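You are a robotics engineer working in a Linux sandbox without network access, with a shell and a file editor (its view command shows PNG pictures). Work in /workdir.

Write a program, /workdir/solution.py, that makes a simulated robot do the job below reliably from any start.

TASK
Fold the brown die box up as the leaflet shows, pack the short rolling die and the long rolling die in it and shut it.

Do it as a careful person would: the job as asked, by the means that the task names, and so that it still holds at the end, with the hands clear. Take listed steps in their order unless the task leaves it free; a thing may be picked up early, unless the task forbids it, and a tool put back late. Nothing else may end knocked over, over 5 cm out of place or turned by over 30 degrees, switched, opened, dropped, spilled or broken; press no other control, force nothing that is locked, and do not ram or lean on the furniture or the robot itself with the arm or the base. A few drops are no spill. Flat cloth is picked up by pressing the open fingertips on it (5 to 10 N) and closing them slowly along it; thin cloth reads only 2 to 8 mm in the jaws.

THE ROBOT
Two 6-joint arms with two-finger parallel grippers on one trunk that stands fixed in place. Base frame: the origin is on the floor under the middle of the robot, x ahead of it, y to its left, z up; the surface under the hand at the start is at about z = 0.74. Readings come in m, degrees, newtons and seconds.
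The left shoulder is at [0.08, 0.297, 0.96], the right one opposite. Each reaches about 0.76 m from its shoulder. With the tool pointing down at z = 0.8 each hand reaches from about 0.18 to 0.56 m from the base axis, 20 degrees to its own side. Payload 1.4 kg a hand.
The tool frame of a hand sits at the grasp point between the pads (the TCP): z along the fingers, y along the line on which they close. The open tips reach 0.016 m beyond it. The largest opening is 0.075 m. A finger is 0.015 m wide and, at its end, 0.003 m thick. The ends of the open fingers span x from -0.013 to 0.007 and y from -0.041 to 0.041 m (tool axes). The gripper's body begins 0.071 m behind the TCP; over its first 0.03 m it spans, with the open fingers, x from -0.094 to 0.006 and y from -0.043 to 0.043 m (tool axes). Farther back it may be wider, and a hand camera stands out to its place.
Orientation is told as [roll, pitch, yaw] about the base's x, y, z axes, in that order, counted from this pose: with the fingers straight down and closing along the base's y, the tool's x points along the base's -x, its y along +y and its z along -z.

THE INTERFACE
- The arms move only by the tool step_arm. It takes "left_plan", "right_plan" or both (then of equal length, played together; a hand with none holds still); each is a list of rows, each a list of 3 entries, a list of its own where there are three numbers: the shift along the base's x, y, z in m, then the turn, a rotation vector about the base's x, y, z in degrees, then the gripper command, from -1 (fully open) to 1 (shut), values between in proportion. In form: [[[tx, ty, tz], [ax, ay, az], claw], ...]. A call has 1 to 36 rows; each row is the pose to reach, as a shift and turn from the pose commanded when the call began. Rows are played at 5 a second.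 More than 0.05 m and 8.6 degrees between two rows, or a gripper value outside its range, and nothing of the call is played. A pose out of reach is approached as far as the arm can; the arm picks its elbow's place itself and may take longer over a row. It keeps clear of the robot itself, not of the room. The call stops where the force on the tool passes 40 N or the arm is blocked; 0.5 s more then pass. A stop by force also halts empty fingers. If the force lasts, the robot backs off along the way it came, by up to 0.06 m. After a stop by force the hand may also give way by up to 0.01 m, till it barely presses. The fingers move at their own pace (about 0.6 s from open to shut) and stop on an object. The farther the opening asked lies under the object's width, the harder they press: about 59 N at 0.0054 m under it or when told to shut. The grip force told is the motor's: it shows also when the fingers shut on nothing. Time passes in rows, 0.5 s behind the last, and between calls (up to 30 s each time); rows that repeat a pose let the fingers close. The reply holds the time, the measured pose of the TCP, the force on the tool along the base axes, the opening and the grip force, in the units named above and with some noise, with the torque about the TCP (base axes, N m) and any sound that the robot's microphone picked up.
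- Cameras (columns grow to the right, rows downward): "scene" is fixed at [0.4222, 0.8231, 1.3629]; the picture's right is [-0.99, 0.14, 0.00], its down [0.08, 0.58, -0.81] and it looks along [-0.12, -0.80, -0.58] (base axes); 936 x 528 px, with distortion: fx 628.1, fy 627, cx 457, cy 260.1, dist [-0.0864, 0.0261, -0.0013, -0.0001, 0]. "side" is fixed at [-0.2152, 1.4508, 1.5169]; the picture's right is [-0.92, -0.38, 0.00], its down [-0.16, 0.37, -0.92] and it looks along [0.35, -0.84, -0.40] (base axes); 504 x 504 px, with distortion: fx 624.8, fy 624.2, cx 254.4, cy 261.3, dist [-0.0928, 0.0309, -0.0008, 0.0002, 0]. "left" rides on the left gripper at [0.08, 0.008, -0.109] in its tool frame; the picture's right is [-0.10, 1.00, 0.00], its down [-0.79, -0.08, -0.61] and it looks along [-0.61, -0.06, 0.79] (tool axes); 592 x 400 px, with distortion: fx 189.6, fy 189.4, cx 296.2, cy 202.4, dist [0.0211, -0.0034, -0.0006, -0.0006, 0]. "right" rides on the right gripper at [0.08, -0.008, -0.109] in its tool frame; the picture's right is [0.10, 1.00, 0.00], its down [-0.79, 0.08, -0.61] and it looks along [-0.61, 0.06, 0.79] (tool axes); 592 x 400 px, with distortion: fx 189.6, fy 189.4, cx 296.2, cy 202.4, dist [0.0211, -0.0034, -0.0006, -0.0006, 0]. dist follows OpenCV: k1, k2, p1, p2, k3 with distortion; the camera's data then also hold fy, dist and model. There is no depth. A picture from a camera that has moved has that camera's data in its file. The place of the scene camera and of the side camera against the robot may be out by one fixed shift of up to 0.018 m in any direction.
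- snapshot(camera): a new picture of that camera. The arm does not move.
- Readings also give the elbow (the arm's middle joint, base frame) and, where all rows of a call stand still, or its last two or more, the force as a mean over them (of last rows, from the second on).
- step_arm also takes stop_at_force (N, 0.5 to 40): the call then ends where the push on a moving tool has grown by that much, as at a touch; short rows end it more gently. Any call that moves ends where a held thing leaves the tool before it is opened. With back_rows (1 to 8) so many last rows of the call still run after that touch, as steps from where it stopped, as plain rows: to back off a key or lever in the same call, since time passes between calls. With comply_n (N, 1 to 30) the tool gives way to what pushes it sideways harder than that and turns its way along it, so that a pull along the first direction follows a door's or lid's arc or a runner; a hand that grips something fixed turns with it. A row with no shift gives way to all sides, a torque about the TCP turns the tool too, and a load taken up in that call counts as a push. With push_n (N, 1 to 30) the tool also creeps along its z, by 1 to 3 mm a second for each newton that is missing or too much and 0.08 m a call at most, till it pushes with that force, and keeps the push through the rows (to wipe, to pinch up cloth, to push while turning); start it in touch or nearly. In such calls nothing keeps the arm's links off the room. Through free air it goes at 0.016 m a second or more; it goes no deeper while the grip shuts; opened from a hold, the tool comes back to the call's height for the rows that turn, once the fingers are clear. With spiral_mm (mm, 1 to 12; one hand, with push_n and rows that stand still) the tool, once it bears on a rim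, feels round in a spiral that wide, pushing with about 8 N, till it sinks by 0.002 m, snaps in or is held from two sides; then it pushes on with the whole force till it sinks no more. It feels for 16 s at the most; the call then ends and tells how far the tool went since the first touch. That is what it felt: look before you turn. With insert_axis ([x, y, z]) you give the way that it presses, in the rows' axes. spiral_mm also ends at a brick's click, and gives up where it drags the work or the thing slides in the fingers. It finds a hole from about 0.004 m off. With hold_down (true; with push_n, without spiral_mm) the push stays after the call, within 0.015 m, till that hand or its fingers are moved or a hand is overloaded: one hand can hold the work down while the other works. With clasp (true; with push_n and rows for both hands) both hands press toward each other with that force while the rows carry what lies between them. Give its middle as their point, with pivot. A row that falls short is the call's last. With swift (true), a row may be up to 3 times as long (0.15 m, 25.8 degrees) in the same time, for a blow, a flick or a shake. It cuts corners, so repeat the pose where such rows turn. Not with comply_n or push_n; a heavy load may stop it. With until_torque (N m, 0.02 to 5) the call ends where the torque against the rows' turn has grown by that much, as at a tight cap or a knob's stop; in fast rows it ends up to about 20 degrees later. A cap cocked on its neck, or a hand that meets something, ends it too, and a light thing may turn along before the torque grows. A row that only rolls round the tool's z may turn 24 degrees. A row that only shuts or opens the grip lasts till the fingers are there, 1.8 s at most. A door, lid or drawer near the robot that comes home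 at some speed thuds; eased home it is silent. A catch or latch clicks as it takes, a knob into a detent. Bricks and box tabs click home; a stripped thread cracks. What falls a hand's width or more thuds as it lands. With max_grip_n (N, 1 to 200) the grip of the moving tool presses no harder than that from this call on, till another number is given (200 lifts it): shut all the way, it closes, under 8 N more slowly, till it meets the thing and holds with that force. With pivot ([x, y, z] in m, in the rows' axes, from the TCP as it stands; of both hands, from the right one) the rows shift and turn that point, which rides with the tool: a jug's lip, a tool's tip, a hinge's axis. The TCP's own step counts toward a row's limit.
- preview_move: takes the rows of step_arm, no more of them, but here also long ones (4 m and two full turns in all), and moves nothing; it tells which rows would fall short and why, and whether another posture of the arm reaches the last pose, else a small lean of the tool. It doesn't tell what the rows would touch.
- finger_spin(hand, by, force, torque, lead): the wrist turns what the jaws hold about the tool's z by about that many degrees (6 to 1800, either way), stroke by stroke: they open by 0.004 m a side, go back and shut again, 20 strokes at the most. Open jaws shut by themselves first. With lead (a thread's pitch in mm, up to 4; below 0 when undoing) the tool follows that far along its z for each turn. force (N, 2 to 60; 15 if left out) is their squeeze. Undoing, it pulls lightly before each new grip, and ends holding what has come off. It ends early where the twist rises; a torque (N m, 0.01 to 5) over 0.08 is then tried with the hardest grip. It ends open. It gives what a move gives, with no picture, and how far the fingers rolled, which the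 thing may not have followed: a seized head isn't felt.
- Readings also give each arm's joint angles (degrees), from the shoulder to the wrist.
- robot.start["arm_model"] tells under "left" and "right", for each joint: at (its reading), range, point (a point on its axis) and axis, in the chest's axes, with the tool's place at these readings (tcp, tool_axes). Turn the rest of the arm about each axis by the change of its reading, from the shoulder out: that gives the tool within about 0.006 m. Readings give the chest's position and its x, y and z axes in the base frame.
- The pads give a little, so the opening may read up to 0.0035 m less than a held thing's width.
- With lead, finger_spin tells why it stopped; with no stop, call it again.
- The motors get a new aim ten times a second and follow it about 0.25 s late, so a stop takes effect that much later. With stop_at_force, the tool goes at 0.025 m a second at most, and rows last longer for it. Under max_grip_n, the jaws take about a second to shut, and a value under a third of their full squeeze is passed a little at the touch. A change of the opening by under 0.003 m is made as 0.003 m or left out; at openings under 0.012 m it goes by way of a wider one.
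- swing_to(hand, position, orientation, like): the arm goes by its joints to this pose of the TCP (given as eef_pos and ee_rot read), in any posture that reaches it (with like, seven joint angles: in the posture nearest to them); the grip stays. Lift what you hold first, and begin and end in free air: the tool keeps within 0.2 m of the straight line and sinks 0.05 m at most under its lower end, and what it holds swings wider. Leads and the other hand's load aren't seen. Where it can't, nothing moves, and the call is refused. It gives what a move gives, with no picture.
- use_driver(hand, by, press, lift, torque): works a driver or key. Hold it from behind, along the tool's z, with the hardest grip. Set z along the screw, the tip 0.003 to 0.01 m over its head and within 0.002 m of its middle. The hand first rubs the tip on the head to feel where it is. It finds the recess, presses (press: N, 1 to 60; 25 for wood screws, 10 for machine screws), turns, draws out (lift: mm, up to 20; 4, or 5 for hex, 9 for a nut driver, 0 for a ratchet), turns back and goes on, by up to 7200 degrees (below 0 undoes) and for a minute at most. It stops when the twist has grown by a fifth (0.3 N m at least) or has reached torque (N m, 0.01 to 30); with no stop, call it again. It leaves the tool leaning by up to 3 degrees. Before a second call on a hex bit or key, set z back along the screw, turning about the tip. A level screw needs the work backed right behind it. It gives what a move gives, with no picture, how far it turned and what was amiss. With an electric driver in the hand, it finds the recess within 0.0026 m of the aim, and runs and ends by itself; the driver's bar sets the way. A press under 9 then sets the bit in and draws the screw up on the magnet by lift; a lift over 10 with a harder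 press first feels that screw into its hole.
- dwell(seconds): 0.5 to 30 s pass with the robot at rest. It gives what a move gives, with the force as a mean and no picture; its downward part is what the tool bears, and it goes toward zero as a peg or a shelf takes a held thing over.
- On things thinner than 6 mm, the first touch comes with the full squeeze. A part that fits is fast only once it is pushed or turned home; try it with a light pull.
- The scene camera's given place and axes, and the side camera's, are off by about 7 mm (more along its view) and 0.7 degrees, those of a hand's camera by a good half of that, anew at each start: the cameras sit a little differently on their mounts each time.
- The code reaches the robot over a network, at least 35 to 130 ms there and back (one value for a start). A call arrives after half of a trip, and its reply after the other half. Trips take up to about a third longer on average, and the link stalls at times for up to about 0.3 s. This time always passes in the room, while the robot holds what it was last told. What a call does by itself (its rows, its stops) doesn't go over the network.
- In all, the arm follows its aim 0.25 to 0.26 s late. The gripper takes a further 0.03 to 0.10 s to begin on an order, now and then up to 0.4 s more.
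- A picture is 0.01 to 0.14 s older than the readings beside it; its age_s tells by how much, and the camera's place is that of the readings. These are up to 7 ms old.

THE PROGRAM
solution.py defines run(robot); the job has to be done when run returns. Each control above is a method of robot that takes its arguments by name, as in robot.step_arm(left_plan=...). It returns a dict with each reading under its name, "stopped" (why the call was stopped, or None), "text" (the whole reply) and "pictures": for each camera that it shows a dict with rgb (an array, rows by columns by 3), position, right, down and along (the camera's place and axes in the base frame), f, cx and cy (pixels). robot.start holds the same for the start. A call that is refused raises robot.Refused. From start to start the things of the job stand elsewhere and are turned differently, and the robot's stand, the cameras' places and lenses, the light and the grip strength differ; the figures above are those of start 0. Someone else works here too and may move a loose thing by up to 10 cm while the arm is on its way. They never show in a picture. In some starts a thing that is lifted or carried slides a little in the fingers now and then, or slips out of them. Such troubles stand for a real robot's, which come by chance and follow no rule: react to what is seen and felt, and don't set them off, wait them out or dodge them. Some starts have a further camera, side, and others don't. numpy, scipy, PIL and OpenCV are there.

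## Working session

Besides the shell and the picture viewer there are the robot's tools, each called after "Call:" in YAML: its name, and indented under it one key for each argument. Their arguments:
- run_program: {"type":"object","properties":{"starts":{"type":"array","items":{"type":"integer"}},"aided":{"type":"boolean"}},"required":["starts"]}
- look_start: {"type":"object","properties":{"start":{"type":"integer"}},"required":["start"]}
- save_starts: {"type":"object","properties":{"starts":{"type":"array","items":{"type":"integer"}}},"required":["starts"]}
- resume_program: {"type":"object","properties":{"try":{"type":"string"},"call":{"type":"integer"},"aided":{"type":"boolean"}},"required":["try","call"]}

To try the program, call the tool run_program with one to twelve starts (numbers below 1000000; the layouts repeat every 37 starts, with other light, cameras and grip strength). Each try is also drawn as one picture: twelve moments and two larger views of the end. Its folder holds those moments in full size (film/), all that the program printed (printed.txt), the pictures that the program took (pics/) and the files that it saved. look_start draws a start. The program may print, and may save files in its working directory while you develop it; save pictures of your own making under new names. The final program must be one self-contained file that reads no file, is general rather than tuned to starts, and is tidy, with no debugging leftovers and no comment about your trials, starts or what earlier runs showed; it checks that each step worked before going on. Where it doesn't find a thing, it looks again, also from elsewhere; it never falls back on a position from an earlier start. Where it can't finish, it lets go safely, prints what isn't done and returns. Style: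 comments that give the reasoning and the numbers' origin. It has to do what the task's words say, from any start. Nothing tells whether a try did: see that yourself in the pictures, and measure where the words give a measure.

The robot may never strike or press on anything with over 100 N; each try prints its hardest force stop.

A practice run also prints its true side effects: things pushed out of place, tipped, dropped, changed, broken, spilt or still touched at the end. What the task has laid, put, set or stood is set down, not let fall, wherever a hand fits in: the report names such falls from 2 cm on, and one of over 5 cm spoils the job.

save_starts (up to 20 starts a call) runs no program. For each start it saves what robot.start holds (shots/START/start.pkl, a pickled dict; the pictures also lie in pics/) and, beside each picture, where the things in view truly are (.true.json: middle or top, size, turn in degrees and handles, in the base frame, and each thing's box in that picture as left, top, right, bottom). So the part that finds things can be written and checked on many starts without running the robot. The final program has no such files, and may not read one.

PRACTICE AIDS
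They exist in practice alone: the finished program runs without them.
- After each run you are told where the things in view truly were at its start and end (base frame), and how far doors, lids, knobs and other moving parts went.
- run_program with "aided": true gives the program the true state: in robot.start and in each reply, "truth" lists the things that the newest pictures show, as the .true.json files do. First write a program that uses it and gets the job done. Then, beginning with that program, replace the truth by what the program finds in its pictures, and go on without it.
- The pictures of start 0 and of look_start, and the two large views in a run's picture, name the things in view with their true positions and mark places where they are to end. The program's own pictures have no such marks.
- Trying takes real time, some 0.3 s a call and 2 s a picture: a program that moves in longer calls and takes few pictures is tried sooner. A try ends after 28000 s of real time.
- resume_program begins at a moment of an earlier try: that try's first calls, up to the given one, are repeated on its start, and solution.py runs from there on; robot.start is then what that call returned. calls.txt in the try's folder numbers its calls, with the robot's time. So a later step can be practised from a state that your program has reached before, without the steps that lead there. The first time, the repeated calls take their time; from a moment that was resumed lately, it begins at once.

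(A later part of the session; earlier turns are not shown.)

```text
truly, at the end (base frame, m): brown die box middle [0.288, -0.021, 0.741], turned -50.0 degrees; short rolling die middle [0.337, 0.432, 0.748], turned 180.0 degrees; brown die box inside top [0.289, -0.02, 0.743], turned -50.0 degrees; long rolling die middle [0.338, -0.372, 0.748], turned 180.0 degrees; brown die box right front ear middle [0.29, -0.153, 0.741], turned to -0.0 degrees (shut 90.0, open 0.0); brown die box left side middle [0.222, 0.059, 0.741], turned to -0.0 degrees (shut 90.0, open 0.0); brown die box right side middle [0.354, -0.1, 0.741], turned to -0.0 degrees (shut 90.0, open 0.0); brown die box left back ear middle [0.286, 0.111, 0.741], turned to 0.0 degrees (shut 90.0, open 0.0); brown die box front wall middle [0.224, -0.074, 0.741], turned to -0.0 degrees (shut 90.0, open 0.0); brown die box back wall middle [0.352, 0.032, 0.741], turned to -0.0 degrees (shut 90.0, open 0.0); brown die box wall top middle [0.201, -0.093, 0.741], turned to -0.0 degrees (shut 90.0, open 0.0); brown die box left front ear middle [0.159, 0.006, 0.741], turned to -0.0 degrees (shut 90.0, open 0.0); brown die box right back ear middle [0.417, -0.048, 0.741], turned to 0.0 degrees (shut 90.0, open 0.0); brown die box inner wall middle [0.178, -0.112, 0.741], turned to 0.0 degrees (shut 90.0, open 0.0); brown die box left lid wing middle [0.357, 0.153, 0.741], turned to 0.0 degrees (shut 90.0, open 0.0); brown die box lid middle [0.412, 0.082, 0.741], turned to -0.0 degrees (shut 90.0, open 0.0)
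truly, parts that move: brown die box left lid wing turns from 90 (shut) to 0 (open) degrees: 0 at the start, 0 to 0 on the way, 0 at the end; brown die box left back ear turns from 90 (shut) to 0 (open) degrees: 0 at the start, 0 to 0 on the way, 0 at the end; brown die box lid turns from 90 (shut) to 0 (open) degrees: -0 at the start, -0 to -0 on the way, -0 at the end; brown die box lid flap turns from 90 (shut) to 0 (open) degrees: -0 at the start, -0 to -0 on the way, -0 at the end; brown die box back wall turns from 90 (shut) to 0 (open) degrees: -0 at the start, -0 to -0 on the way, -0 at the end; brown die box left side turns from 90 (shut) to 0 (open) degrees: -0 at the start, -0 to -0 on the way, -0 at the end; brown die box right lid wing turns from 90 (shut) to 0 (open) degrees: 0 at the start, 0 to 0 on the way, 0 at the end; brown die box right back ear turns from 90 (shut) to 0 (open) degrees: 0 at the start, 0 to 0 on the way, 0 at the end
Could not lay the blank straight: left hand out of reach, approached as far as the arm can.
While backing off: left hand out of reach, approached as far as the arm can
While backing off: left hand out of reach, approached as far as the arm can
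Could not lay the blank straight: left hand out of reach, approached as far as the arm can.
While backing off: left hand out of reach, approached as far as the arm can
While backing off: left hand out of reach, approached as far as the arm can
Could not lay the blank straight: left hand out of reach, approached as far as the arm can.
While backing off: left hand out of reach, approached as far as the arm can
While backing off: left hand out of reach, approached as far as the arm can

start 11: the program ran to its end; ended at 930 s after 381 calls; force stops 0; side effects: none; picture: runs/051_start11/film.png
truly, at the start (base frame, m): brown die box middle [0.486, -0.064, 0.741], turned -31.0 degrees; short rolling die middle [0.372, 0.192, 0.748], turned 74.0 degrees; brown die box inside top [0.487, -0.062, 0.743], turned -31.0 degrees; long rolling die middle [0.601, -0.209, 0.748], turned -91.0 degrees; brown die box inner wall middle [0.413, -0.186, 0.741], turned to -0.0 degrees (shut 90.0, open 0.0); brown die box left lid wing middle [0.491, 0.124, 0.741], turned to 0.0 degrees (shut 90.0, open 0.0)
truly, at the end (base frame, m): brown die box middle [0.39, -0.001, 0.741], turned -1.0 degrees; short rolling die middle [0.37, 0.026, 0.751], turned 179.0 degrees; brown die box inside top [0.39, 0.0, 0.743], turned -1.0 degrees; long rolling die middle [0.405, -0.017, 0.751], turned 179.0 degrees; brown die box wall top middle [0.389, -0.055, 0.795], turned to 86.6 degrees (shut 90.0, open 0.0); brown die box left front ear middle [0.341, -0.054, 0.768], turned to 89.6 degrees (shut 90.0, open 0.0); brown die box left back ear middle [0.344, 0.053, 0.768], turned to 89.5 degrees (shut 90.0, open 0.0); brown die box front wall middle [0.389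, -0.058, 0.768], turned to 89.5 degrees (shut 90.0, open 0.0); brown die box back wall middle [0.391, 0.056, 0.768], turned to 87.6 degrees (shut 90.0, open 0.0); brown die box inner wall middle [0.389, -0.051, 0.769], turned to 92.6 degrees (shut 90.0, open 0.0); brown die box lid flap middle [0.389, -0.046, 0.771], turned to 86.9 degrees (shut 90.0, open 0.0); brown die box right front ear middle [0.436, -0.056, 0.768], turned to 89.6 degrees (shut 90.0, open 0.0); brown die box right back ear middle [0.438, 0.051, 0.768], turned to 89.5 degrees (shut 90.0, open 0.0); brown die box left lid wing middle [0.318, 0.005, 0.775], turned to 90.3 degrees (shut 90.0, open 0.0); brown die box lid middle [0.39, 0.006, 0.794], turned to 92.9 degrees (shut 90.0, open 0.0); brown die box left side middle [0.313, 0.0, 0.768], turned to 89.7 degrees (shut 90.0, open 0.0)
truly, parts that move: brown die box inner wall turns from 90 (shut) to 0 (open) degrees: -0 at the start, -0.1 to 109.9 on the way, 92.6 at the end; brown die box left lid wing turns from 90 (shut) to 0 (open) degrees: 0 at the start, 0 to 152.2 on the way, 90.3 at the end; brown die box wall top turns from 90 (shut) to 0 (open) degrees: -0 at the start, -0 to 113.3 on the way, 86.6 at the end; brown die box front wall turns from 90 (shut) to 0 (open) degrees: -0 at the start, -0.1 to 90.5 on the way, 89.5 at the end; brown die box left front ear turns from 90 (shut) to 0 (open) degrees: -0 at the start, -7.9 to 153 on the way, 89.6 at the end; brown die box right front ear turns from 90 (shut) to 0 (open) degrees: -0 at the start, -8.1 to 149.5 on the way, 89.6 at the end; brown die box left back ear turns from 90 (shut) to 0 (open) degrees: 0 at the start, -7.9 to 149.6 on the way, 89.5 at the end; brown die box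 left side turns from 90 (shut) to 0 (open) degrees: -0 at the start, -0 to 138.5 on the way, 89.7 at the end
Could not pack the long die: the right hand does not reach [433.   5. 840.].
Could not pack the long die: the die has got into the box.

start 28: the program ran to its end; ended at 891 s after 368 calls; force stops 0; side effects: none; picture: runs/051_start28/film.png
truly, at the start (base frame, m): brown die box middle [0.47, 0.061, 0.741], turned -84.0 degrees; short rolling die middle [0.606, 0.418, 0.748], turned -149.0 degrees; brown die box inside top [0.472, 0.061, 0.743], turned -84.0 degrees; long rolling die middle [0.576, -0.157, 0.748], turned 111.0 degrees; brown die box right front ear middle [0.399, -0.051, 0.741], turned to -0.0 degrees (shut 90.0, open 0.0)
truly, at the end (base frame, m): brown die box middle [0.387, -0.003, 0.741], turned -4.0 degrees; short rolling die middle [0.366, 0.021, 0.751], turned -176.0 degrees; brown die box inside top [0.387, -0.002, 0.743], turned -4.0 degrees; long rolling die middle [0.398, -0.021, 0.751], turned 178.0 degrees; brown die box wall top middle [0.384, -0.057, 0.795], turned to 82.2 degrees (shut 90.0, open 0.0); brown die box left back ear middle [0.343, 0.053, 0.768], turned to 89.5 degrees (shut 90.0, open 0.0); brown die box left front ear middle [0.336, -0.054, 0.768], turned to 89.6 degrees (shut 90.0, open 0.0); brown die box front wall middle [0.383, -0.06, 0.768], turned to 89.5 degrees (shut 90.0, open 0.0); brown die box inner wall middle [0.384, -0.053, 0.769], turned to 96.9 degrees (shut 90.0, open 0.0); brown die box back wall middle [0.391, 0.054, 0.768], turned to 87.6 degrees (shut 90.0, open 0.0); brown die box lid flap middle [0.384, -0.048, 0.772], turned to 86.9 degrees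 (shut 90.0, open 0.0); brown die box right front ear middle [0.431, -0.06, 0.768], turned to 89.6 degrees (shut 90.0, open 0.0); brown die box left lid wing middle [0.315, 0.006, 0.775], turned to 89.8 degrees (shut 90.0, open 0.0); brown die box right back ear middle [0.438, 0.047, 0.768], turned to 89.5 degrees (shut 90.0, open 0.0); brown die box left side middle [0.31, 0.002, 0.768], turned to 89.4 degrees (shut 90.0, open 0.0); brown die box lid middle [0.387, 0.004, 0.794], turned to 92.9 degrees (shut 90.0, open 0.0)
truly, parts that move: brown die box right front ear turns from 90 (shut) to 0 (open) degrees: -0 at the start, -8.4 to 148.6 on the way, 89.6 at the end; brown die box left front ear turns from 90 (shut) to 0 (open) degrees: -0 at the start, -10.8 to 149.7 on the way, 89.6 at the end; brown die box left side turns from 90 (shut) to 0 (open) degrees: -0 at the start, -0 to 139.9 on the way, 89.4 at the end; brown die box inner wall turns from 90 (shut) to 0 (open) degrees: -0 at the start, -0.1 to 105.8 on the way, 96.9 at the end; brown die box left back ear turns from 90 (shut) to 0 (open) degrees: 0 at the start, -10.8 to 148.2 on the way, 89.5 at the end; brown die box wall top turns from 90 (shut) to 0 (open) degrees: -0 at the start, -0 to 113.9 on the way, 82.2 at the end; brown die box front wall turns from 90 (shut) to 0 (open) degrees: -0 at the start, -0.1 to 90.4 on the way, 89.5 at the end; brown die box right side turns from 90 (shut) to 0 (open) degrees: -0 at the start, -0 to 138.8 on the way, 89.3 at the end
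Could not pack the long die: the right hand holds 0.0 mm, not 28.

start 8: the program ran to its end; ended at 524 s after 230 calls; force stops 0; side effects: die box is still touched; die box inner is still touched; picture: runs/051_start8/film.png
truly, at the start (base frame, m): brown die box middle [0.288, 0.005, 0.741], turned -127.0 degrees; short rolling die middle [0.249, 0.253, 0.748], turned 108.0 degrees; brown die box inside top [0.289, 0.004, 0.743], turned -127.0 degrees; long rolling die middle [0.37, -0.251, 0.748], turned -175.0 degrees; brown die box left front ear middle [0.285, 0.137, 0.741], turned to -0.0 degrees (shut 90.0, open 0.0); brown die box left side middle [0.351, 0.087, 0.741], turned to -0.0 degrees (shut 90.0, open 0.0); brown die box left back ear middle [0.416, 0.036, 0.741], turned to 0.0 degrees (shut 90.0, open 0.0); brown die box right back ear middle [0.291, -0.127, 0.741], turned to 0.0 degrees (shut 90.0, open 0.0); brown die box right lid wing middle [0.363, -0.167, 0.741], turned to 0.0 degrees (shut 90.0, open 0.0); brown die box front wall middle [0.222, 0.055, 0.741], turned to -0.0 degrees (shut 90.0, open 0.0); brown die box wall top middle [0.198, 0.073, 0.741], turned to -0.0 degrees (shut 90.0, open 0.0); brown die box right side middle [0.225, -0.077, 0.741], turned to -0.0 degrees (shut 90.0, open 0.0); brown die box inner wall middle [0.175, 0.091, 0.741], turned to -0.0 degrees (shut 90.0, open 0.0); brown die box back wall middle [0.354, -0.046, 0.741], turned to -0.0 degrees (shut 90.0, open 0.0); brown die box lid middle [0.416, -0.093, 0.741], turned to -0.0 degrees (shut 90.0, open 0.0); brown die box left lid wing middle [0.473, -0.023, 0.741], turned to 0.0 degrees (shut 90.0, open 0.0)
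truly, at the end (base frame, m): brown die box middle [0.388, 0.002, 0.741], turned 0.0 degrees; short rolling die middle [0.346, 0.437, 0.748], turned 180.0 degrees; brown die box inside top [0.388, 0.004, 0.743], turned 0.0 degrees; long rolling die middle [0.34, -0.411, 0.748], turned -180.0 degrees; brown die box inner wall middle [0.388, -0.12, 0.772], turned to 8.0 degrees (shut 90.0, open 0.0); brown die box wall top middle [0.388, -0.109, 0.745], turned to 62.6 degrees (shut 90.0, open 0.0); brown die box back wall middle [0.388, 0.085, 0.741], turned to 0.2 degrees (shut 90.0, open 0.0); brown die box front wall middle [0.388, -0.081, 0.741], turned to -0.1 degrees (shut 90.0, open 0.0); brown die box left side middle [0.307, 0.002, 0.768], turned to 78.8 degrees (shut 90.0, open 0.0); brown die box left back ear middle [0.306, 0.085, 0.767], turned to -0.9 degrees (shut 90.0, open 0.0); brown die box left front ear middle [0.335, -0.052, 0.773], turned to 88.2 degrees (shut 90.0, open 0.0); brown die box right front ear middle [0.44, -0.052, 0.772], turned to 88.4 degrees (shut 90.0, open 0.0); brown die box right side middle [0.469, 0.002, 0.768], turned to 80.8 degrees (shut 90.0, open 0.0); brown die box right back ear middle [0.47, 0.084, 0.767], turned to -1.1 degrees (shut 90.0, open 0.0); brown die box lid middle [0.388, 0.163, 0.742], turned to -0.0 degrees (shut 90.0, open 0.0); brown die box left lid wing middle [0.298, 0.166, 0.742], turned to 0.1 degrees (shut 90.0, open 0.0)
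truly, parts that move: brown die box left front ear turns from 90 (shut) to 0 (open) degrees: -0 at the start, -5.8 to 150.3 on the way, 88.2 at the end; brown die box left side turns from 90 (shut) to 0 (open) degrees: -0 at the start, -0 to 137.5 on the way, 78.8 at the end; brown die box left back ear turns from 90 (shut) to 0 (open) degrees: 0 at the start, -5.7 to 0.3 on the way, -0.9 at the end; brown die box right back ear turns from 90 (shut) to 0 (open) degrees: 0 at the start, -10.6 to 0.3 on the way, -1.1 at the end; brown die box right lid wing turns from 90 (shut) to 0 (open) degrees: 0 at the start, 0 to 0 on the way, 0 at the end; brown die box front wall turns from 90 (shut) to 0 (open) degrees: -0 at the start, -0.1 to 0.4 on the way, -0.1 at the end; brown die box wall top turns from 90 (shut) to 0 (open) degrees: -0 at the start, -0 to 110.5 on the way, 62.6 at the end; brown die box right side turns from 90 (shut) to 0 (open) degrees: -0 at the start, -0 to 139.8 on the way, 80.8 at the end
Could not raise and lock the front wall: the right hand does not reach [385. -67. 817.].
Could not raise and lock the front wall: the right hand does not reach [384. -67. 817.].
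Could not raise and lock the front wall: the right hand does not reach [384. -67. 817.].

start 14: the program ran to its end; ended at 605 s after 259 calls; force stops 0; side effects: die box is still touched; picture: runs/051_start14/film.png
truly, at the start (base frame, m): brown die box middle [0.314, -0.137, 0.741], turned -52.0 degrees; short rolling die middle [0.25, 0.11, 0.748], turned -54.0 degrees; brown die box inside top [0.315, -0.136, 0.743], turned -52.0 degrees; long rolling die middle [0.27, -0.358, 0.748], turned -20.0 degrees; brown die box left side middle [0.251, -0.055, 0.741], turned to -0.0 degrees (shut 90.0, open 0.0); brown die box left back ear middle [0.316, -0.005, 0.741], turned to 0.0 degrees (shut 90.0, open 0.0); brown die box left front ear middle [0.185, -0.105, 0.741], turned to -0.0 degrees (shut 90.0, open 0.0); brown die box back wall middle [0.38, -0.086, 0.741], turned to -0.0 degrees (shut 90.0, open 0.0); brown die box left lid wing middle [0.388, 0.035, 0.741], turned to 0.0 degrees (shut 90.0, open 0.0); brown die box right front ear middle [0.311, -0.269, 0.741], turned to -0.0 degrees (shut 90.0, open 0.0); brown die box front wall middle [0.248, -0.187, 0.741], turned to -0.0 degrees (shut 90.0, open 0.0); brown die box lid middle [0.442, -0.038, 0.741], turned to -0.0 degrees (shut 90.0, open 0.0); leaflet middle [0.607, -0.422, 0.873], turned -115.0 degrees; brown die box right side middle [0.377, -0.218, 0.741], turned to -0.0 degrees (shut 90.0, open 0.0); brown die box wall top middle [0.224, -0.206, 0.741], turned to -0.0 degrees (shut 90.0, open 0.0); brown die box inner wall middle [0.201, -0.224, 0.741], turned to -0.0 degrees (shut 90.0, open 0.0)
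truly, at the end (base frame, m): brown die box middle [0.389, 0.005, 0.741], turned 1.0 degrees; short rolling die middle [0.344, 0.436, 0.748], turned -1.0 degrees; brown die box inside top [0.389, 0.007, 0.743], turned 1.0 degrees; long rolling die middle [0.27, -0.358, 0.748], turned -20.0 degrees; brown die box inner wall middle [0.39, -0.06, 0.799], turned to 73.2 degrees (shut 90.0, open 0.0); brown die box back wall middle [0.387, 0.088, 0.742], turned to 0.4 degrees (shut 90.0, open 0.0); brown die box wall top middle [0.391, -0.084, 0.787], turned to 35.1 degrees (shut 90.0, open 0.0); brown die box left side middle [0.309, 0.003, 0.768], turned to 82.5 degrees (shut 90.0, open 0.0); brown die box left front ear middle [0.339, -0.051, 0.772], turned to 87.0 degrees (shut 90.0, open 0.0); brown die box front wall middle [0.391, -0.068, 0.763], turned to 51.9 degrees (shut 90.0, open 0.0); brown die box left back ear middle [0.307, 0.086, 0.768], turned to -1.0 degrees (shut 90.0, open 0.0); brown die box right front ear middle [0.441, -0.048, 0.772], turned to 87.4 degrees (shut 90.0, open 0.0); brown die box right side middle [0.469, 0.007, 0.768], turned to 82.7 degrees (shut 90.0, open 0.0); brown die box right back ear middle [0.468, 0.089, 0.768], turned to -0.9 degrees (shut 90.0, open 0.0); brown die box lid middle [0.386, 0.166, 0.742], turned to -0.4 degrees (shut 90.0, open 0.0); brown die box left lid wing middle [0.295, 0.167, 0.742], turned to 0.0 degrees (shut 90.0, open 0.0)
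truly, parts that move: brown die box left side turns from 90 (shut) to 0 (open) degrees: -0 at the start, -0 to 139.3 on the way, 82.5 at the end; brown die box left back ear turns from 90 (shut) to 0 (open) degrees: 0 at the start, -9.5 to 0.2 on the way, -1 at the end; brown die box left front ear turns from 90 (shut) to 0 (open) degrees: -0 at the start, -9.5 to 152 on the way, 87 at the end; brown die box back wall turns from 90 (shut) to 0 (open) degrees: -0 at the start, -0.4 to 1.1 on the way, 0.4 at the end; brown die box left lid wing turns from 90 (shut) to 0 (open) degrees: 0 at the start, 0 to 0 on the way, 0 at the end; brown die box right front ear turns from 90 (shut) to 0 (open) degrees: -0 at the start, -10.3 to 151.9 on the way, 87.4 at the end; brown die box front wall turns from 90 (shut) to 0 (open) degrees: -0 at the start, -0.1 to 90.8 on the way, 51.9 at the end; brown die box lid turns from 90 (shut) to 0 (open) degrees: -0 at the start, -0.5 to 0.1 on the way, -0.4 at the end
Could not raise and lock the front wall: the right hand does not reach [387. -76. 814.].
Could not raise and lock the front wall: the right hand does not reach [386. -76. 816.].
Could not raise and lock the front wall: the tabs have not clicked home.

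start 32: the program ran to its end; ended at 867 s after 354 calls; force stops 0; side effects: none; picture: runs/051_start32/film.png
truly, at the start (base frame, m): brown die box middle [0.405, -0.054, 0.741], turned -18.0 degrees; short rolling die middle [0.283, 0.232, 0.748], turned 125.0 degrees; brown die box inside top [0.405, -0.052, 0.743], turned -18.0 degrees; long rolling die middle [0.245, -0.245, 0.748], turned -51.0 degrees; brown die box left back ear middle [0.332, 0.057, 0.741], turned to 0.0 degrees (shut 90.0, open 0.0); brown die box left lid wing middle [0.369, 0.13, 0.741], turned to 0.0 degrees (shut 90.0, open 0.0); brown die box left side middle [0.306, -0.022, 0.741], turned to -0.0 degrees (shut 90.0, open 0.0); brown die box back wall middle [0.43, 0.026, 0.741], turned to -0.0 degrees (shut 90.0, open 0.0); brown die box lid middle [0.454, 0.1, 0.741], turned to -0.0 degrees (shut 90.0, open 0.0); brown die box lid flap middle [0.477, 0.17, 0.741], turned to -0.0 degrees (shut 90.0, open 0.0); brown die box left front ear middle [0.281, -0.1, 0.741], turned to -0.0 degrees (shut 90.0, open 0.0); brown die box front wall middle [0.379, -0.133, 0.741], turned to -0.0 degrees (shut 90.0, open 0.0); brown die box wall top middle [0.37, -0.161, 0.741], turned to -0.0 degrees (shut 90.0, open 0.0); brown die box right lid wing middle [0.542, 0.074, 0.741], turned to 0.0 degrees (shut 90.0, open 0.0); brown die box inner wall middle [0.36, -0.189, 0.741], turned to -0.0 degrees (shut 90.0, open 0.0); brown die box right back ear middle [0.528, -0.007, 0.741], turned to 0.0 degrees (shut 90.0, open 0.0)
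truly, at the end (base frame, m): brown die box middle [0.392, 0.003, 0.741], turned -4.0 degrees; short rolling die middle [0.372, 0.029, 0.751], turned 178.0 degrees; brown die box inside top [0.392, 0.004, 0.743], turned -4.0 degrees; long rolling die middle [0.405, -0.013, 0.751], turned -3.0 degrees; brown die box left back ear middle [0.348, 0.059, 0.768], turned to 89.5 degrees (shut 90.0, open 0.0); brown die box wall top middle [0.388, -0.051, 0.795], turned to 79.7 degrees (shut 90.0, open 0.0); brown die box left front ear middle [0.341, -0.048, 0.768], turned to 89.6 degrees (shut 90.0, open 0.0); brown die box back wall middle [0.395, 0.06, 0.768], turned to 87.7 degrees (shut 90.0, open 0.0); brown die box front wall middle [0.388, -0.054, 0.768], turned to 89.6 degrees (shut 90.0, open 0.0); brown die box inner wall middle [0.389, -0.047, 0.769], turned to 99.4 degrees (shut 90.0, open 0.0); brown die box lid flap middle [0.389, -0.042, 0.771], turned to 86.7 degrees (shut 90.0, open 0.0); brown die box right front ear middle [0.436, -0.053, 0.768], turned to 89.6 degrees (shut 90.0, open 0.0); brown die box left lid wing middle [0.32, 0.012, 0.775], turned to 89.5 degrees (shut 90.0, open 0.0); brown die box right back ear middle [0.442, 0.053, 0.768], turned to 89.5 degrees (shut 90.0, open 0.0); brown die box left side middle [0.315, 0.007, 0.768], turned to 89.4 degrees (shut 90.0, open 0.0); brown die box lid middle [0.392, 0.01, 0.794], turned to 93.1 degrees (shut 90.0, open 0.0)
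truly, parts that move: brown die box left back ear turns from 90 (shut) to 0 (open) degrees: 0 at the start, -7.1 to 151.9 on the way, 89.5 at the end; brown die box left lid wing turns from 90 (shut) to 0 (open) degrees: 0 at the start, 0 to 151.1 on the way, 89.5 at the end; brown die box left side turns from 90 (shut) to 0 (open) degrees: -0 at the start, -0 to 138.1 on the way, 89.4 at the end; brown die box back wall turns from 90 (shut) to 0 (open) degrees: -0 at the start, -0.6 to 90.5 on the way, 87.7 at the end; brown die box lid turns from 90 (shut) to 0 (open) degrees: -0 at the start, -0.7 to 93.1 on the way, 93.1 at the end; brown die box lid flap turns from 90 (shut) to 0 (open) degrees: -0 at the start, -15.5 to 113.6 on the way, 86.7 at the end; brown die box left front ear turns from 90 (shut) to 0 (open) degrees: -0 at the start, -7.2 to 155.8 on the way, 89.6 at the end; brown die box front wall turns from 90 (shut) to 0 (open) degrees: -0 at the start, -0.1 to 90.5 on the way, 89.6 at the end

start 25: the program ran to its end; ended at 881 s after 362 calls; force stops 0; side effects: none; picture: runs/051_start25/film.png
truly, at the start (base frame, m): brown die box middle [0.41, -0.001, 0.741], turned 115.0 degrees; short rolling die middle [0.496, 0.314, 0.748], turned 88.0 degrees; brown die box inside top [0.409, -0.002, 0.743], turned 115.0 degrees; long rolling die middle [0.352, -0.277, 0.748], turned -167.0 degrees; brown die box left back ear middle [0.379, -0.13, 0.741], turned to 0.0 degrees (shut 90.0, open 0.0); brown die box left lid wing middle [0.3, -0.153, 0.741], turned to 0.0 degrees (shut 90.0, open 0.0); brown die box left side middle [0.454, -0.095, 0.741], turned to -0.0 degrees (shut 90.0, open 0.0); brown die box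 lid middle [0.264, -0.07, 0.741], turned to -0.0 degrees (shut 90.0, open 0.0); brown die box back wall middle [0.335, -0.037, 0.741], turned to -0.0 degrees (shut 90.0, open 0.0); brown die box lid flap middle [0.198, -0.101, 0.741], turned to -0.0 degrees (shut 90.0, open 0.0); brown die box left front ear middle [0.529, -0.059, 0.741], turned to -0.0 degrees (shut 90.0, open 0.0); brown die box right lid wing middle [0.223, 0.011, 0.741], turned to 0.0 degrees (shut 90.0, open 0.0); brown die box right back ear middle [0.291, 0.057, 0.741], turned to 0.0 degrees (shut 90.0, open 0.0); brown die box front wall middle [0.485, 0.034, 0.741], turned to -0.0 degrees (shut 90.0, open 0.0); brown die box right side middle [0.366, 0.092, 0.741], turned to -0.0 degrees (shut 90.0, open 0.0); brown die box wall top middle [0.512, 0.047, 0.741], turned to -0.0 degrees (shut 90.0, open 0.0)
truly, at the end (base frame, m): brown die box middle [0.392, -0.008, 0.741], turned 0.0 degrees; short rolling die middle [0.37, 0.018, 0.751], turned 0.0 degrees; brown die box inside top [0.392, -0.006, 0.743], turned 0.0 degrees; long rolling die middle [0.405, -0.024, 0.751], turned 180.0 degrees; brown die box wall top middle [0.392, -0.062, 0.795], turned to 83.7 degrees (shut 90.0, open 0.0); brown die box left front ear middle [0.345, -0.061, 0.768], turned to 89.6 degrees (shut 90.0, open 0.0); brown die box front wall middle [0.392, -0.065, 0.768], turned to 89.5 degrees (shut 90.0, open 0.0); brown die box left back ear middle [0.345, 0.046, 0.768], turned to 89.6 degrees (shut 90.0, open 0.0); brown die box inner wall middle [0.392, -0.058, 0.769], turned to 95.5 degrees (shut 90.0, open 0.0); brown die box lid flap middle [0.392, -0.053, 0.769], turned to 85.6 degrees (shut 90.0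, open 0.0); brown die box back wall middle [0.393, 0.05, 0.768], turned to 87.7 degrees (shut 90.0, open 0.0); brown die box right front ear middle [0.439, -0.062, 0.768], turned to 89.6 degrees (shut 90.0, open 0.0); brown die box right back ear middle [0.44, 0.045, 0.768], turned to 89.5 degrees (shut 90.0, open 0.0); brown die box left side middle [0.316, -0.007, 0.768], turned to 89.6 degrees (shut 90.0, open 0.0); brown die box left lid wing middle [0.32, -0.003, 0.774], turned to 89.3 degrees (shut 90.0, open 0.0); brown die box lid middle [0.392, -0.001, 0.793], turned to 94.2 degrees (shut 90.0, open 0.0)
truly, parts that move: brown die box left back ear turns from 90 (shut) to 0 (open) degrees: 0 at the start, -11.1 to 153.4 on the way, 89.6 at the end; brown die box left lid wing turns from 90 (shut) to 0 (open) degrees: 0 at the start, 0 to 150.8 on the way, 89.3 at the end; brown die box left side turns from 90 (shut) to 0 (open) degrees: -0 at the start, -0 to 140 on the way, 89.6 at the end; brown die box lid turns from 90 (shut) to 0 (open) degrees: -0 at the start, -0.1 to 94.2 on the way, 94.2 at the end; brown die box back wall turns from 90 (shut) to 0 (open) degrees: -0 at the start, -0.5 to 90.5 on the way, 87.7 at the end; brown die box lid flap turns from 90 (shut) to 0 (open) degrees: -0 at the start, -16.3 to 114.8 on the way, 85.6 at the end; brown die box left front ear turns from 90 (shut) to 0 (open) degrees: -0 at the start, -11.1 to 155.3 on the way, 89.6 at the end; brown die box right lid wing turns from 90 (shut) to 0 (open) degrees: 0 at the start, 0 to 152.8 on the way, 90.7 at the end

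start 26: the program ran to its end; ended at 834 s after 344 calls; force stops 0; side effects: none; picture: runs/051_start26/film.png
truly, at the start (base frame, m): brown die box middle [0.399, 0.059, 0.741], turned 106.0 degrees; short rolling die middle [0.455, 0.31, 0.748], turned -168.0 degrees; brown die box inside top [0.397, 0.059, 0.743], turned 106.0 degrees; long rolling die middle [0.297, -0.251, 0.748], turned 52.0 degrees; brown die box left back ear middle [0.347, -0.062, 0.741], turned to 0.0 degrees (shut 90.0, open 0.0); brown die box left lid wing middle [0.266, -0.073, 0.741], turned to 0.0 degrees (shut 90.0, open 0.0); brown die box left side middle [0.427, -0.04, 0.741], turned to -0.0 degrees (shut 90.0, open 0.0); brown die box back wall middle [0.319, 0.037, 0.741], turned to -0.0 degrees (shut 90.0, open 0.0); brown die box lid middle [0.244, 0.016, 0.741], turned to -0.0 degrees (shut 90.0, open 0.0); brown die box lid flap middle [0.173, -0.004, 0.741], turned to -0.0 degrees (shut 90.0, open 0.0); brown die box left front ear middle [0.506, -0.018, 0.741], turned to -0.0 degrees (shut 90.0, open 0.0); brown die box right lid wing middle [0.217, 0.102, 0.741], turned to 0.0 degrees (shut 90.0, open 0.0); brown die box front wall middle [0.479, 0.081, 0.741], turned to -0.0 degrees (shut 90.0, open 0.0); brown die box right back ear middle [0.292, 0.136, 0.741], turned to 0.0 degrees (shut 90.0, open 0.0); brown die box wall top middle [0.508, 0.089, 0.741], turned to -0.0 degrees (shut 90.0, open 0.0); brown die box right side middle [0.371, 0.158, 0.741], turned to -0.0 degrees (shut 90.0, open 0.0)
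truly, at the end (base frame, m): brown die box middle [0.392, -0.004, 0.741], turned -1.0 degrees; short rolling die middle [0.369, 0.022, 0.751], turned 180.0 degrees; brown die box inside top [0.392, -0.003, 0.743], turned -1.0 degrees; long rolling die middle [0.405, -0.021, 0.751], turned 1.0 degrees; brown die box wall top middle [0.39, -0.058, 0.795], turned to 82.4 degrees (shut 90.0, open 0.0); brown die box left front ear middle [0.343, -0.057, 0.768], turned to 89.6 degrees (shut 90.0, open 0.0); brown die box left back ear middle [0.345, 0.05, 0.768], turned to 89.7 degrees (shut 90.0, open 0.0); brown die box front wall middle [0.39, -0.061, 0.768], turned to 89.5 degrees (shut 90.0, open 0.0); brown die box inner wall middle [0.391, -0.054, 0.769], turned to 96.7 degrees (shut 90.0, open 0.0); brown die box back wall middle [0.393, 0.053, 0.768], turned to 87.7 degrees (shut 90.0, open 0.0); brown die box lid flap middle [0.391, -0.049, 0.769], turned to 85.6 degrees (shut 90.0, open 0.0); brown die box right front ear middle [0.438, -0.059, 0.768], turned to 89.6 degrees (shut 90.0, open 0.0); brown die box right back ear middle [0.44, 0.048, 0.768], turned to 89.5 degrees (shut 90.0, open 0.0); brown die box left side middle [0.315, -0.003, 0.768], turned to 89.6 degrees (shut 90.0, open 0.0); brown die box left lid wing middle [0.319, 0.002, 0.774], turned to 89.1 degrees (shut 90.0, open 0.0); brown die box lid middle [0.392, 0.003, 0.793], turned to 94.2 degrees (shut 90.0, open 0.0)
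truly, parts that move: brown die box left back ear turns from 90 (shut) to 0 (open) degrees: 0 at the start, -10 to 153 on the way, 89.7 at the end; brown die box left lid wing turns from 90 (shut) to 0 (open) degrees: 0 at the start, 0 to 150.6 on the way, 89.1 at the end; brown die box left side turns from 90 (shut) to 0 (open) degrees: -0 at the start, -0 to 139.5 on the way, 89.6 at the end; brown die box back wall turns from 90 (shut) to 0 (open) degrees: -0 at the start, -0.6 to 90.5 on the way, 87.7 at the end; brown die box lid turns from 90 (shut) to 0 (open) degrees: -0 at the start, -1.4 to 94.2 on the way, 94.2 at the end; brown die box lid flap turns from 90 (shut) to 0 (open) degrees: -0 at the start, -12.8 to 114.2 on the way, 85.6 at the end; brown die box left front ear turns from 90 (shut) to 0 (open) degrees: -0 at the start, -10 to 155.6 on the way, 89.6 at the end; brown die box right lid wing turns from 90 (shut) to 0 (open) degrees: 0 at the start, 0 to 152.6 on the way, 90.4 at the end

start 35: the program ran to its end; ended at 828 s after 339 calls; force stops 0; side effects: none; picture: runs/051_start35/film.png
truly, at the start (base frame, m): brown die box middle [0.398, -0.016, 0.741], turned 106.0 degrees; short rolling die middle [0.451, 0.183, 0.748], turned 50.0 degrees; brown die box inside top [0.397, -0.016, 0.743], turned 106.0 degrees; long rolling die middle [0.424, -0.394, 0.748], turned 35.0 degrees; brown die box left back ear middle [0.347, -0.137, 0.741], turned to 0.0 degrees (shut 90.0, open 0.0); brown die box left lid wing middle [0.265, -0.147, 0.741], turned to 0.0 degrees (shut 90.0, open 0.0); brown die box left side middle [0.426, -0.115, 0.741], turned to -0.0 degrees (shut 90.0, open 0.0); brown die box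 back wall middle [0.318, -0.038, 0.741], turned to -0.0 degrees (shut 90.0, open 0.0); brown die box lid middle [0.243, -0.059, 0.741], turned to -0.0 degrees (shut 90.0, open 0.0); brown die box lid flap middle [0.173, -0.079, 0.741], turned to -0.0 degrees (shut 90.0, open 0.0); brown die box left front ear middle [0.506, -0.093, 0.741], turned to -0.0 degrees (shut 90.0, open 0.0); brown die box front wall middle [0.479, 0.007, 0.741], turned to -0.0 degrees (shut 90.0, open 0.0); brown die box right lid wing middle [0.216, 0.027, 0.741], turned to 0.0 degrees (shut 90.0, open 0.0); brown die box right back ear middle [0.291, 0.061, 0.741], turned to 0.0 degrees (shut 90.0, open 0.0); brown die box wall top middle [0.507, 0.015, 0.741], turned to -0.0 degrees (shut 90.0, open 0.0); brown die box right side middle [0.371, 0.084, 0.741], turned to -0.0 degrees (shut 90.0, open 0.0)
truly, at the end (base frame, m): brown die box middle [0.39, -0.004, 0.741], turned -1.0 degrees; short rolling die middle [0.368, 0.023, 0.751], turned 0.0 degrees; brown die box inside top [0.39, -0.003, 0.743], turned -1.0 degrees; long rolling die middle [0.403, -0.021, 0.751], turned 0.0 degrees; brown die box wall top middle [0.388, -0.058, 0.795], turned to 85.5 degrees (shut 90.0, open 0.0); brown die box left front ear middle [0.341, -0.057, 0.768], turned to 89.6 degrees (shut 90.0, open 0.0); brown die box front wall middle [0.388, -0.061, 0.768], turned to 89.5 degrees (shut 90.0, open 0.0); brown die box left back ear middle [0.343, 0.05, 0.768], turned to 89.5 degrees (shut 90.0, open 0.0); brown die box inner wall middle [0.388, -0.054, 0.769], turned to 93.7 degrees (shut 90.0, open 0.0); brown die box lid flap middle [0.389, -0.05, 0.77], turned to 86.0 degrees (shut 90.0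, open 0.0); brown die box back wall middle [0.391, 0.053, 0.768], turned to 87.7 degrees (shut 90.0, open 0.0); brown die box right front ear middle [0.436, -0.059, 0.768], turned to 89.6 degrees (shut 90.0, open 0.0); brown die box right back ear middle [0.438, 0.048, 0.768], turned to 89.5 degrees (shut 90.0, open 0.0); brown die box left side middle [0.313, -0.003, 0.768], turned to 89.6 degrees (shut 90.0, open 0.0); brown die box left lid wing middle [0.317, 0.002, 0.774], turned to 89.3 degrees (shut 90.0, open 0.0); brown die box lid middle [0.39, 0.003, 0.793], turned to 93.7 degrees (shut 90.0, open 0.0)
truly, parts that move: brown die box left back ear turns from 90 (shut) to 0 (open) degrees: 0 at the start, -9.6 to 151.5 on the way, 89.5 at the end; brown die box left lid wing turns from 90 (shut) to 0 (open) degrees: 0 at the start, 0 to 151 on the way, 89.3 at the end; brown die box left side turns from 90 (shut) to 0 (open) degrees: -0 at the start, -0 to 139.3 on the way, 89.6 at the end; brown die box back wall turns from 90 (shut) to 0 (open) degrees: -0 at the start, -0.6 to 90.5 on the way, 87.7 at the end; brown die box lid turns from 90 (shut) to 0 (open) degrees: -0 at the start, -0.2 to 93.8 on the way, 93.7 at the end; brown die box lid flap turns from 90 (shut) to 0 (open) degrees: -0 at the start, -12.8 to 118.2 on the way, 86 at the end; brown die box left front ear turns from 90 (shut) to 0 (open) degrees: -0 at the start, -9.7 to 150.7 on the way, 89.6 at the end; brown die box front wall turns from 90 (shut) to 0 (open) degrees: -0 at the start, -0.1 to 90.5 on the way, 89.5 at the end

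start 24: the program ran to its end; ended at 610 s after 267 calls; force stops 1, the hardest at 42 N; side effects: die box roll is still touched; picture: runs/051_start24/film.png
truly, at the start (base frame, m): brown die box middle [0.524, 0.133, 0.741], turned 92.0 degrees; short rolling die middle [0.4, 0.424, 0.748], turned 173.0 degrees; brown die box inside top [0.522, 0.133, 0.743], turned 92.0 degrees; long rolling die middle [0.391, -0.162, 0.748], turned 169.0 degrees; brown die box right lid wing middle [0.358, 0.219, 0.741], turned to 0.0 degrees (shut 90.0, open 0.0); brown die box right back ear middle [0.439, 0.233, 0.741], turned to 0.0 degrees (shut 90.0, open 0.0); brown die box lid middle [0.363, 0.128, 0.741], turned to -0.0 degrees (shut 90.0, open 0.0); brown die box lid flap middle [0.289, 0.126, 0.741], turned to -0.0 degrees (shut 90.0, open 0.0); brown die box right side middle [0.521, 0.236, 0.741], turned to -0.0 degrees (shut 90.0, open 0.0); brown die box back wall middle [0.441, 0.13, 0.741], turned to -0.0 degrees (shut 90.0, open 0.0); brown die box left lid wing middle [0.362, 0.038, 0.741], turned to 0.0 degrees (shut 90.0, open 0.0); brown die box right front ear middle [0.604, 0.238, 0.741], turned to -0.0 degrees (shut 90.0, open 0.0); brown die box left back ear middle [0.444, 0.027, 0.741], turned to 0.0 degrees (shut 90.0, open 0.0); brown die box front wall middle [0.607, 0.135, 0.741], turned to -0.0 degrees (shut 90.0, open 0.0); brown die box left side middle [0.527, 0.029, 0.741], turned to -0.0 degrees (shut 90.0, open 0.0); brown die box wall top middle [0.637, 0.136, 0.741], turned to -0.0 degrees (shut 90.0, open 0.0)
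truly, at the end (base frame, m): brown die box middle [0.375, -0.003, 0.742], turned 0.0 degrees; short rolling die middle [0.4, 0.424, 0.748], turned 173.0 degrees; brown die box inside top [0.375, -0.001, 0.743], turned 0.0 degrees; long rolling die middle [0.337, -0.413, 0.748], turned -180.0 degrees; brown die box wall top middle [0.375, -0.056, 0.794], turned to 92.6 degrees (shut 90.0, open 0.0); brown die box front wall middle [0.375, -0.06, 0.768], turned to 89.5 degrees (shut 90.0, open 0.0); brown die box inner wall middle [0.375, -0.053, 0.768], turned to 86.6 degrees (shut 90.0, open 0.0); brown die box left front ear middle [0.327, -0.056, 0.768], turned to 89.6 degrees (shut 90.0, open 0.0); brown die box left side middle [0.298, -0.002, 0.768], turned to 89.7 degrees (shut 90.0, open 0.0); brown die box back wall middle [0.376, 0.08, 0.742], turned to 0.0 degrees (shut 90.0, open 0.0); brown die box right front ear middle [0.422, -0.057, 0.768], turned to 89.6 degrees (shut 90.0, open 0.0); brown die box left back ear middle [0.298, 0.08, 0.768], turned to -0.9 degrees (shut 90.0, open 0.0); brown die box right side middle [0.452, -0.003, 0.768], turned to 89.7 degrees (shut 90.0, open 0.0); brown die box right back ear middle [0.453, 0.079, 0.768], turned to -0.7 degrees (shut 90.0, open 0.0); brown die box lid middle [0.376, 0.158, 0.742], turned to -0.1 degrees (shut 90.0, open 0.0); brown die box left lid wing middle [0.285, 0.162, 0.742], turned to 0.1 degrees (shut 90.0, open 0.0)
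truly, parts that move: brown die box right lid wing turns from 90 (shut) to 0 (open) degrees: 0 at the start, 0 to 0.4 on the way, 0.4 at the end; brown die box right back ear turns from 90 (shut) to 0 (open) degrees: 0 at the start, -9.1 to 0.1 on the way, -0.7 at the end; brown die box lid turns from 90 (shut) to 0 (open) degrees: -0 at the start, -0.1 to -0 on the way, -0.1 at the end; brown die box lid flap turns from 90 (shut) to 0 (open) degrees: -0 at the start, -0 to -0 on the way, -0 at the end; brown die box right side turns from 90 (shut) to 0 (open) degrees: -0 at the start, -0 to 139.1 on the way, 89.7 at the end; brown die box back wall turns from 90 (shut) to 0 (open) degrees: -0 at the start, -0.4 to 0.7 on the way, 0 at the end; brown die box left lid wing turns from 90 (shut) to 0 (open) degrees: 0 at the start, 0 to 0.1 on the way, 0.1 at the end; brown die box right front ear turns from 90 (shut) to 0 (open) degrees: -0 at the start, -9.2 to 149.7 on the way, 89.6 at the end
Could not raise and lock the front wall: stopped in row 15 (right hand): the arm was blocked; the commanded pose is now the measured one.
Could not raise and lock the front wall: stopped in row 15 (right hand): the arm was blocked; the commanded pose is now the measured one.
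Could not raise and lock the front wall: stopped in row 13 (right hand): the arm was blocked; the commanded pose is now the measured one.
```

```bash
cd /workdir; python3 sm.py 051
```

```text
051_start11 T66/4 c@58 lock87 B46/0 W91/91 B46/0/65 
   [16] the right hand does not reach [433.   5. 840.].  
   [16] the die has got into the box.  
   END [] B=88 Lid=93 Lw=90 Rw=90 Fl=87 @=390,-1,0,89,0 short=370,26,3,-1,0 long=405,-17,3,-1,0 
051_start14 T10/72 
   [8] the right hand does not reach [387. -76. 814.].  
   [8] the right hand does not reach [386. -76. 816.].  
   [8] the tabs have not clicked home.  
   [8] STOP the tabs have not clicked home  
051_start17 
   [2] the right hand holds 0.0 mm, not 28.  T67/5 c@58 lock88 B46/2 W90/91 B46/0/64 
   [15] the left hand does not reach [432.   5. 840.].  
   [15] the die has got into the box.  
   END [] B=88 Lid=94 Lw=90 Rw=90 Fl=86 @=388,-4,0,90,0 short=366,23,3,0,0 long=405,-18,3,0,0 
051_start21 <45 travel:2 out of reach> 
   [3] left hand out of reach, approached as far as the arm can.  <46 free:8 out of reach> 
   [3] left hand out of reach, approached as far as the arm can  <47 rise:1 out of reach> 
   [3] left hand out of reach, approached as far as the arm can  <57 travel:2 out of reach> 
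   [3] left hand out of reach, approached as far as the arm can.  <58 free:8 out of reach> 
   [3] left hand out of reach, approached as far as the arm can  <59 rise:1 out of reach> 
   [3] left hand out of reach, approached as far as the arm can  <69 travel:2 out of reach> 
   [3] left hand out of reach, approached as far as the arm can.  <70 free:8 out of reach> 
   [3] left hand out of reach, approached as far as the arm can  <71 rise:1 out of reach> 
   [3] left hand out of reach, approached as far as the arm can  <81 travel:2 out of reach> 
   [3] STOP left hand out of reach, approached as far as the arm can  
051_start24 T47/22 c@58 <188 raise_front:58 blocked> 
   [8] stopped in row 15 (right hand): the arm was blocked; the commanded pose is now the measure  <217 raise_front:58 blocked> 
   [8] stopped in row 15 (right hand): the arm was blocked; the commanded pose is now the measure  <242 raise_front:58 blocked> 
   [8] stopped in row 13 (right hand): the arm was blocked; the commanded pose is now the measure  <266 raise_front:58 force on> 
   [8] the force on the tool passed its limit at 42 N (the readings are from after the stop); the  
051_start25 T66/5 c@58 lock83 B47/17 W90/91 B47/18/63 
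   END [] B=88 Lid=94 Lw=89 Rw=91 Fl=86 @=392,-8,0,90,0 short=370,18,3,0,0 long=405,-24,3,0,0 
051_start26 T64/4 c@51 lock81 B46/1 W90/91 B46/0/65 
   END [] B=88 Lid=94 Lw=89 Rw=90 Fl=86 @=392,-4,0,89,0 short=369,22,3,0,0 long=405,-21,3,1,0 
051_start28 T66/5 c@51 lock81 B46/23 W91/92 B45/21/62 
   [16] the right hand holds 0.0 mm, not 28.  
   END [] B=88 Lid=93 Lw=90 Rw=91 Fl=87 @=387,-3,0,86,0 short=366,21,3,4,0 long=398,-21,3,-2,0 
051_start29 T66/5 c@51 lock81 B46/1 W91/91 B46/0/65 
   [15] the left hand does not reach [433.   2. 840.].  
   [15] the die has got into the box.  
   END [] B=88 Lid=94 Lw=90 Rw=91 Fl=86 @=391,-6,0,86,0 short=371,19,3,3,0 long=398,-21,3,0,0 
051_start32 T63/10 c@51 lock80 B46/1 W90/91 B46/0/65 
   END [] B=88 Lid=93 Lw=90 Rw=90 Fl=87 @=392,3,0,86,0 short=372,29,3,-2,0 long=405,-13,3,-3,0 
051_start35 T66/5 c@58 lock84 B46/1 W90/91 B46/0/65 
   END [] B=88 Lid=94 Lw=89 Rw=90 Fl=86 @=390,-4,0,89,0 short=368,23,3,0,0 long=403,-21,3,0,0 
051_start8 T64/8 
   [8] the right hand does not reach [385. -67. 817.].  
   [8] the right hand does not reach [384. -67. 817.].  
   [8] the right hand does not reach [384. -67. 817.].  
   [8] STOP the right hand does not reach [384. -68. 817.]  
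```

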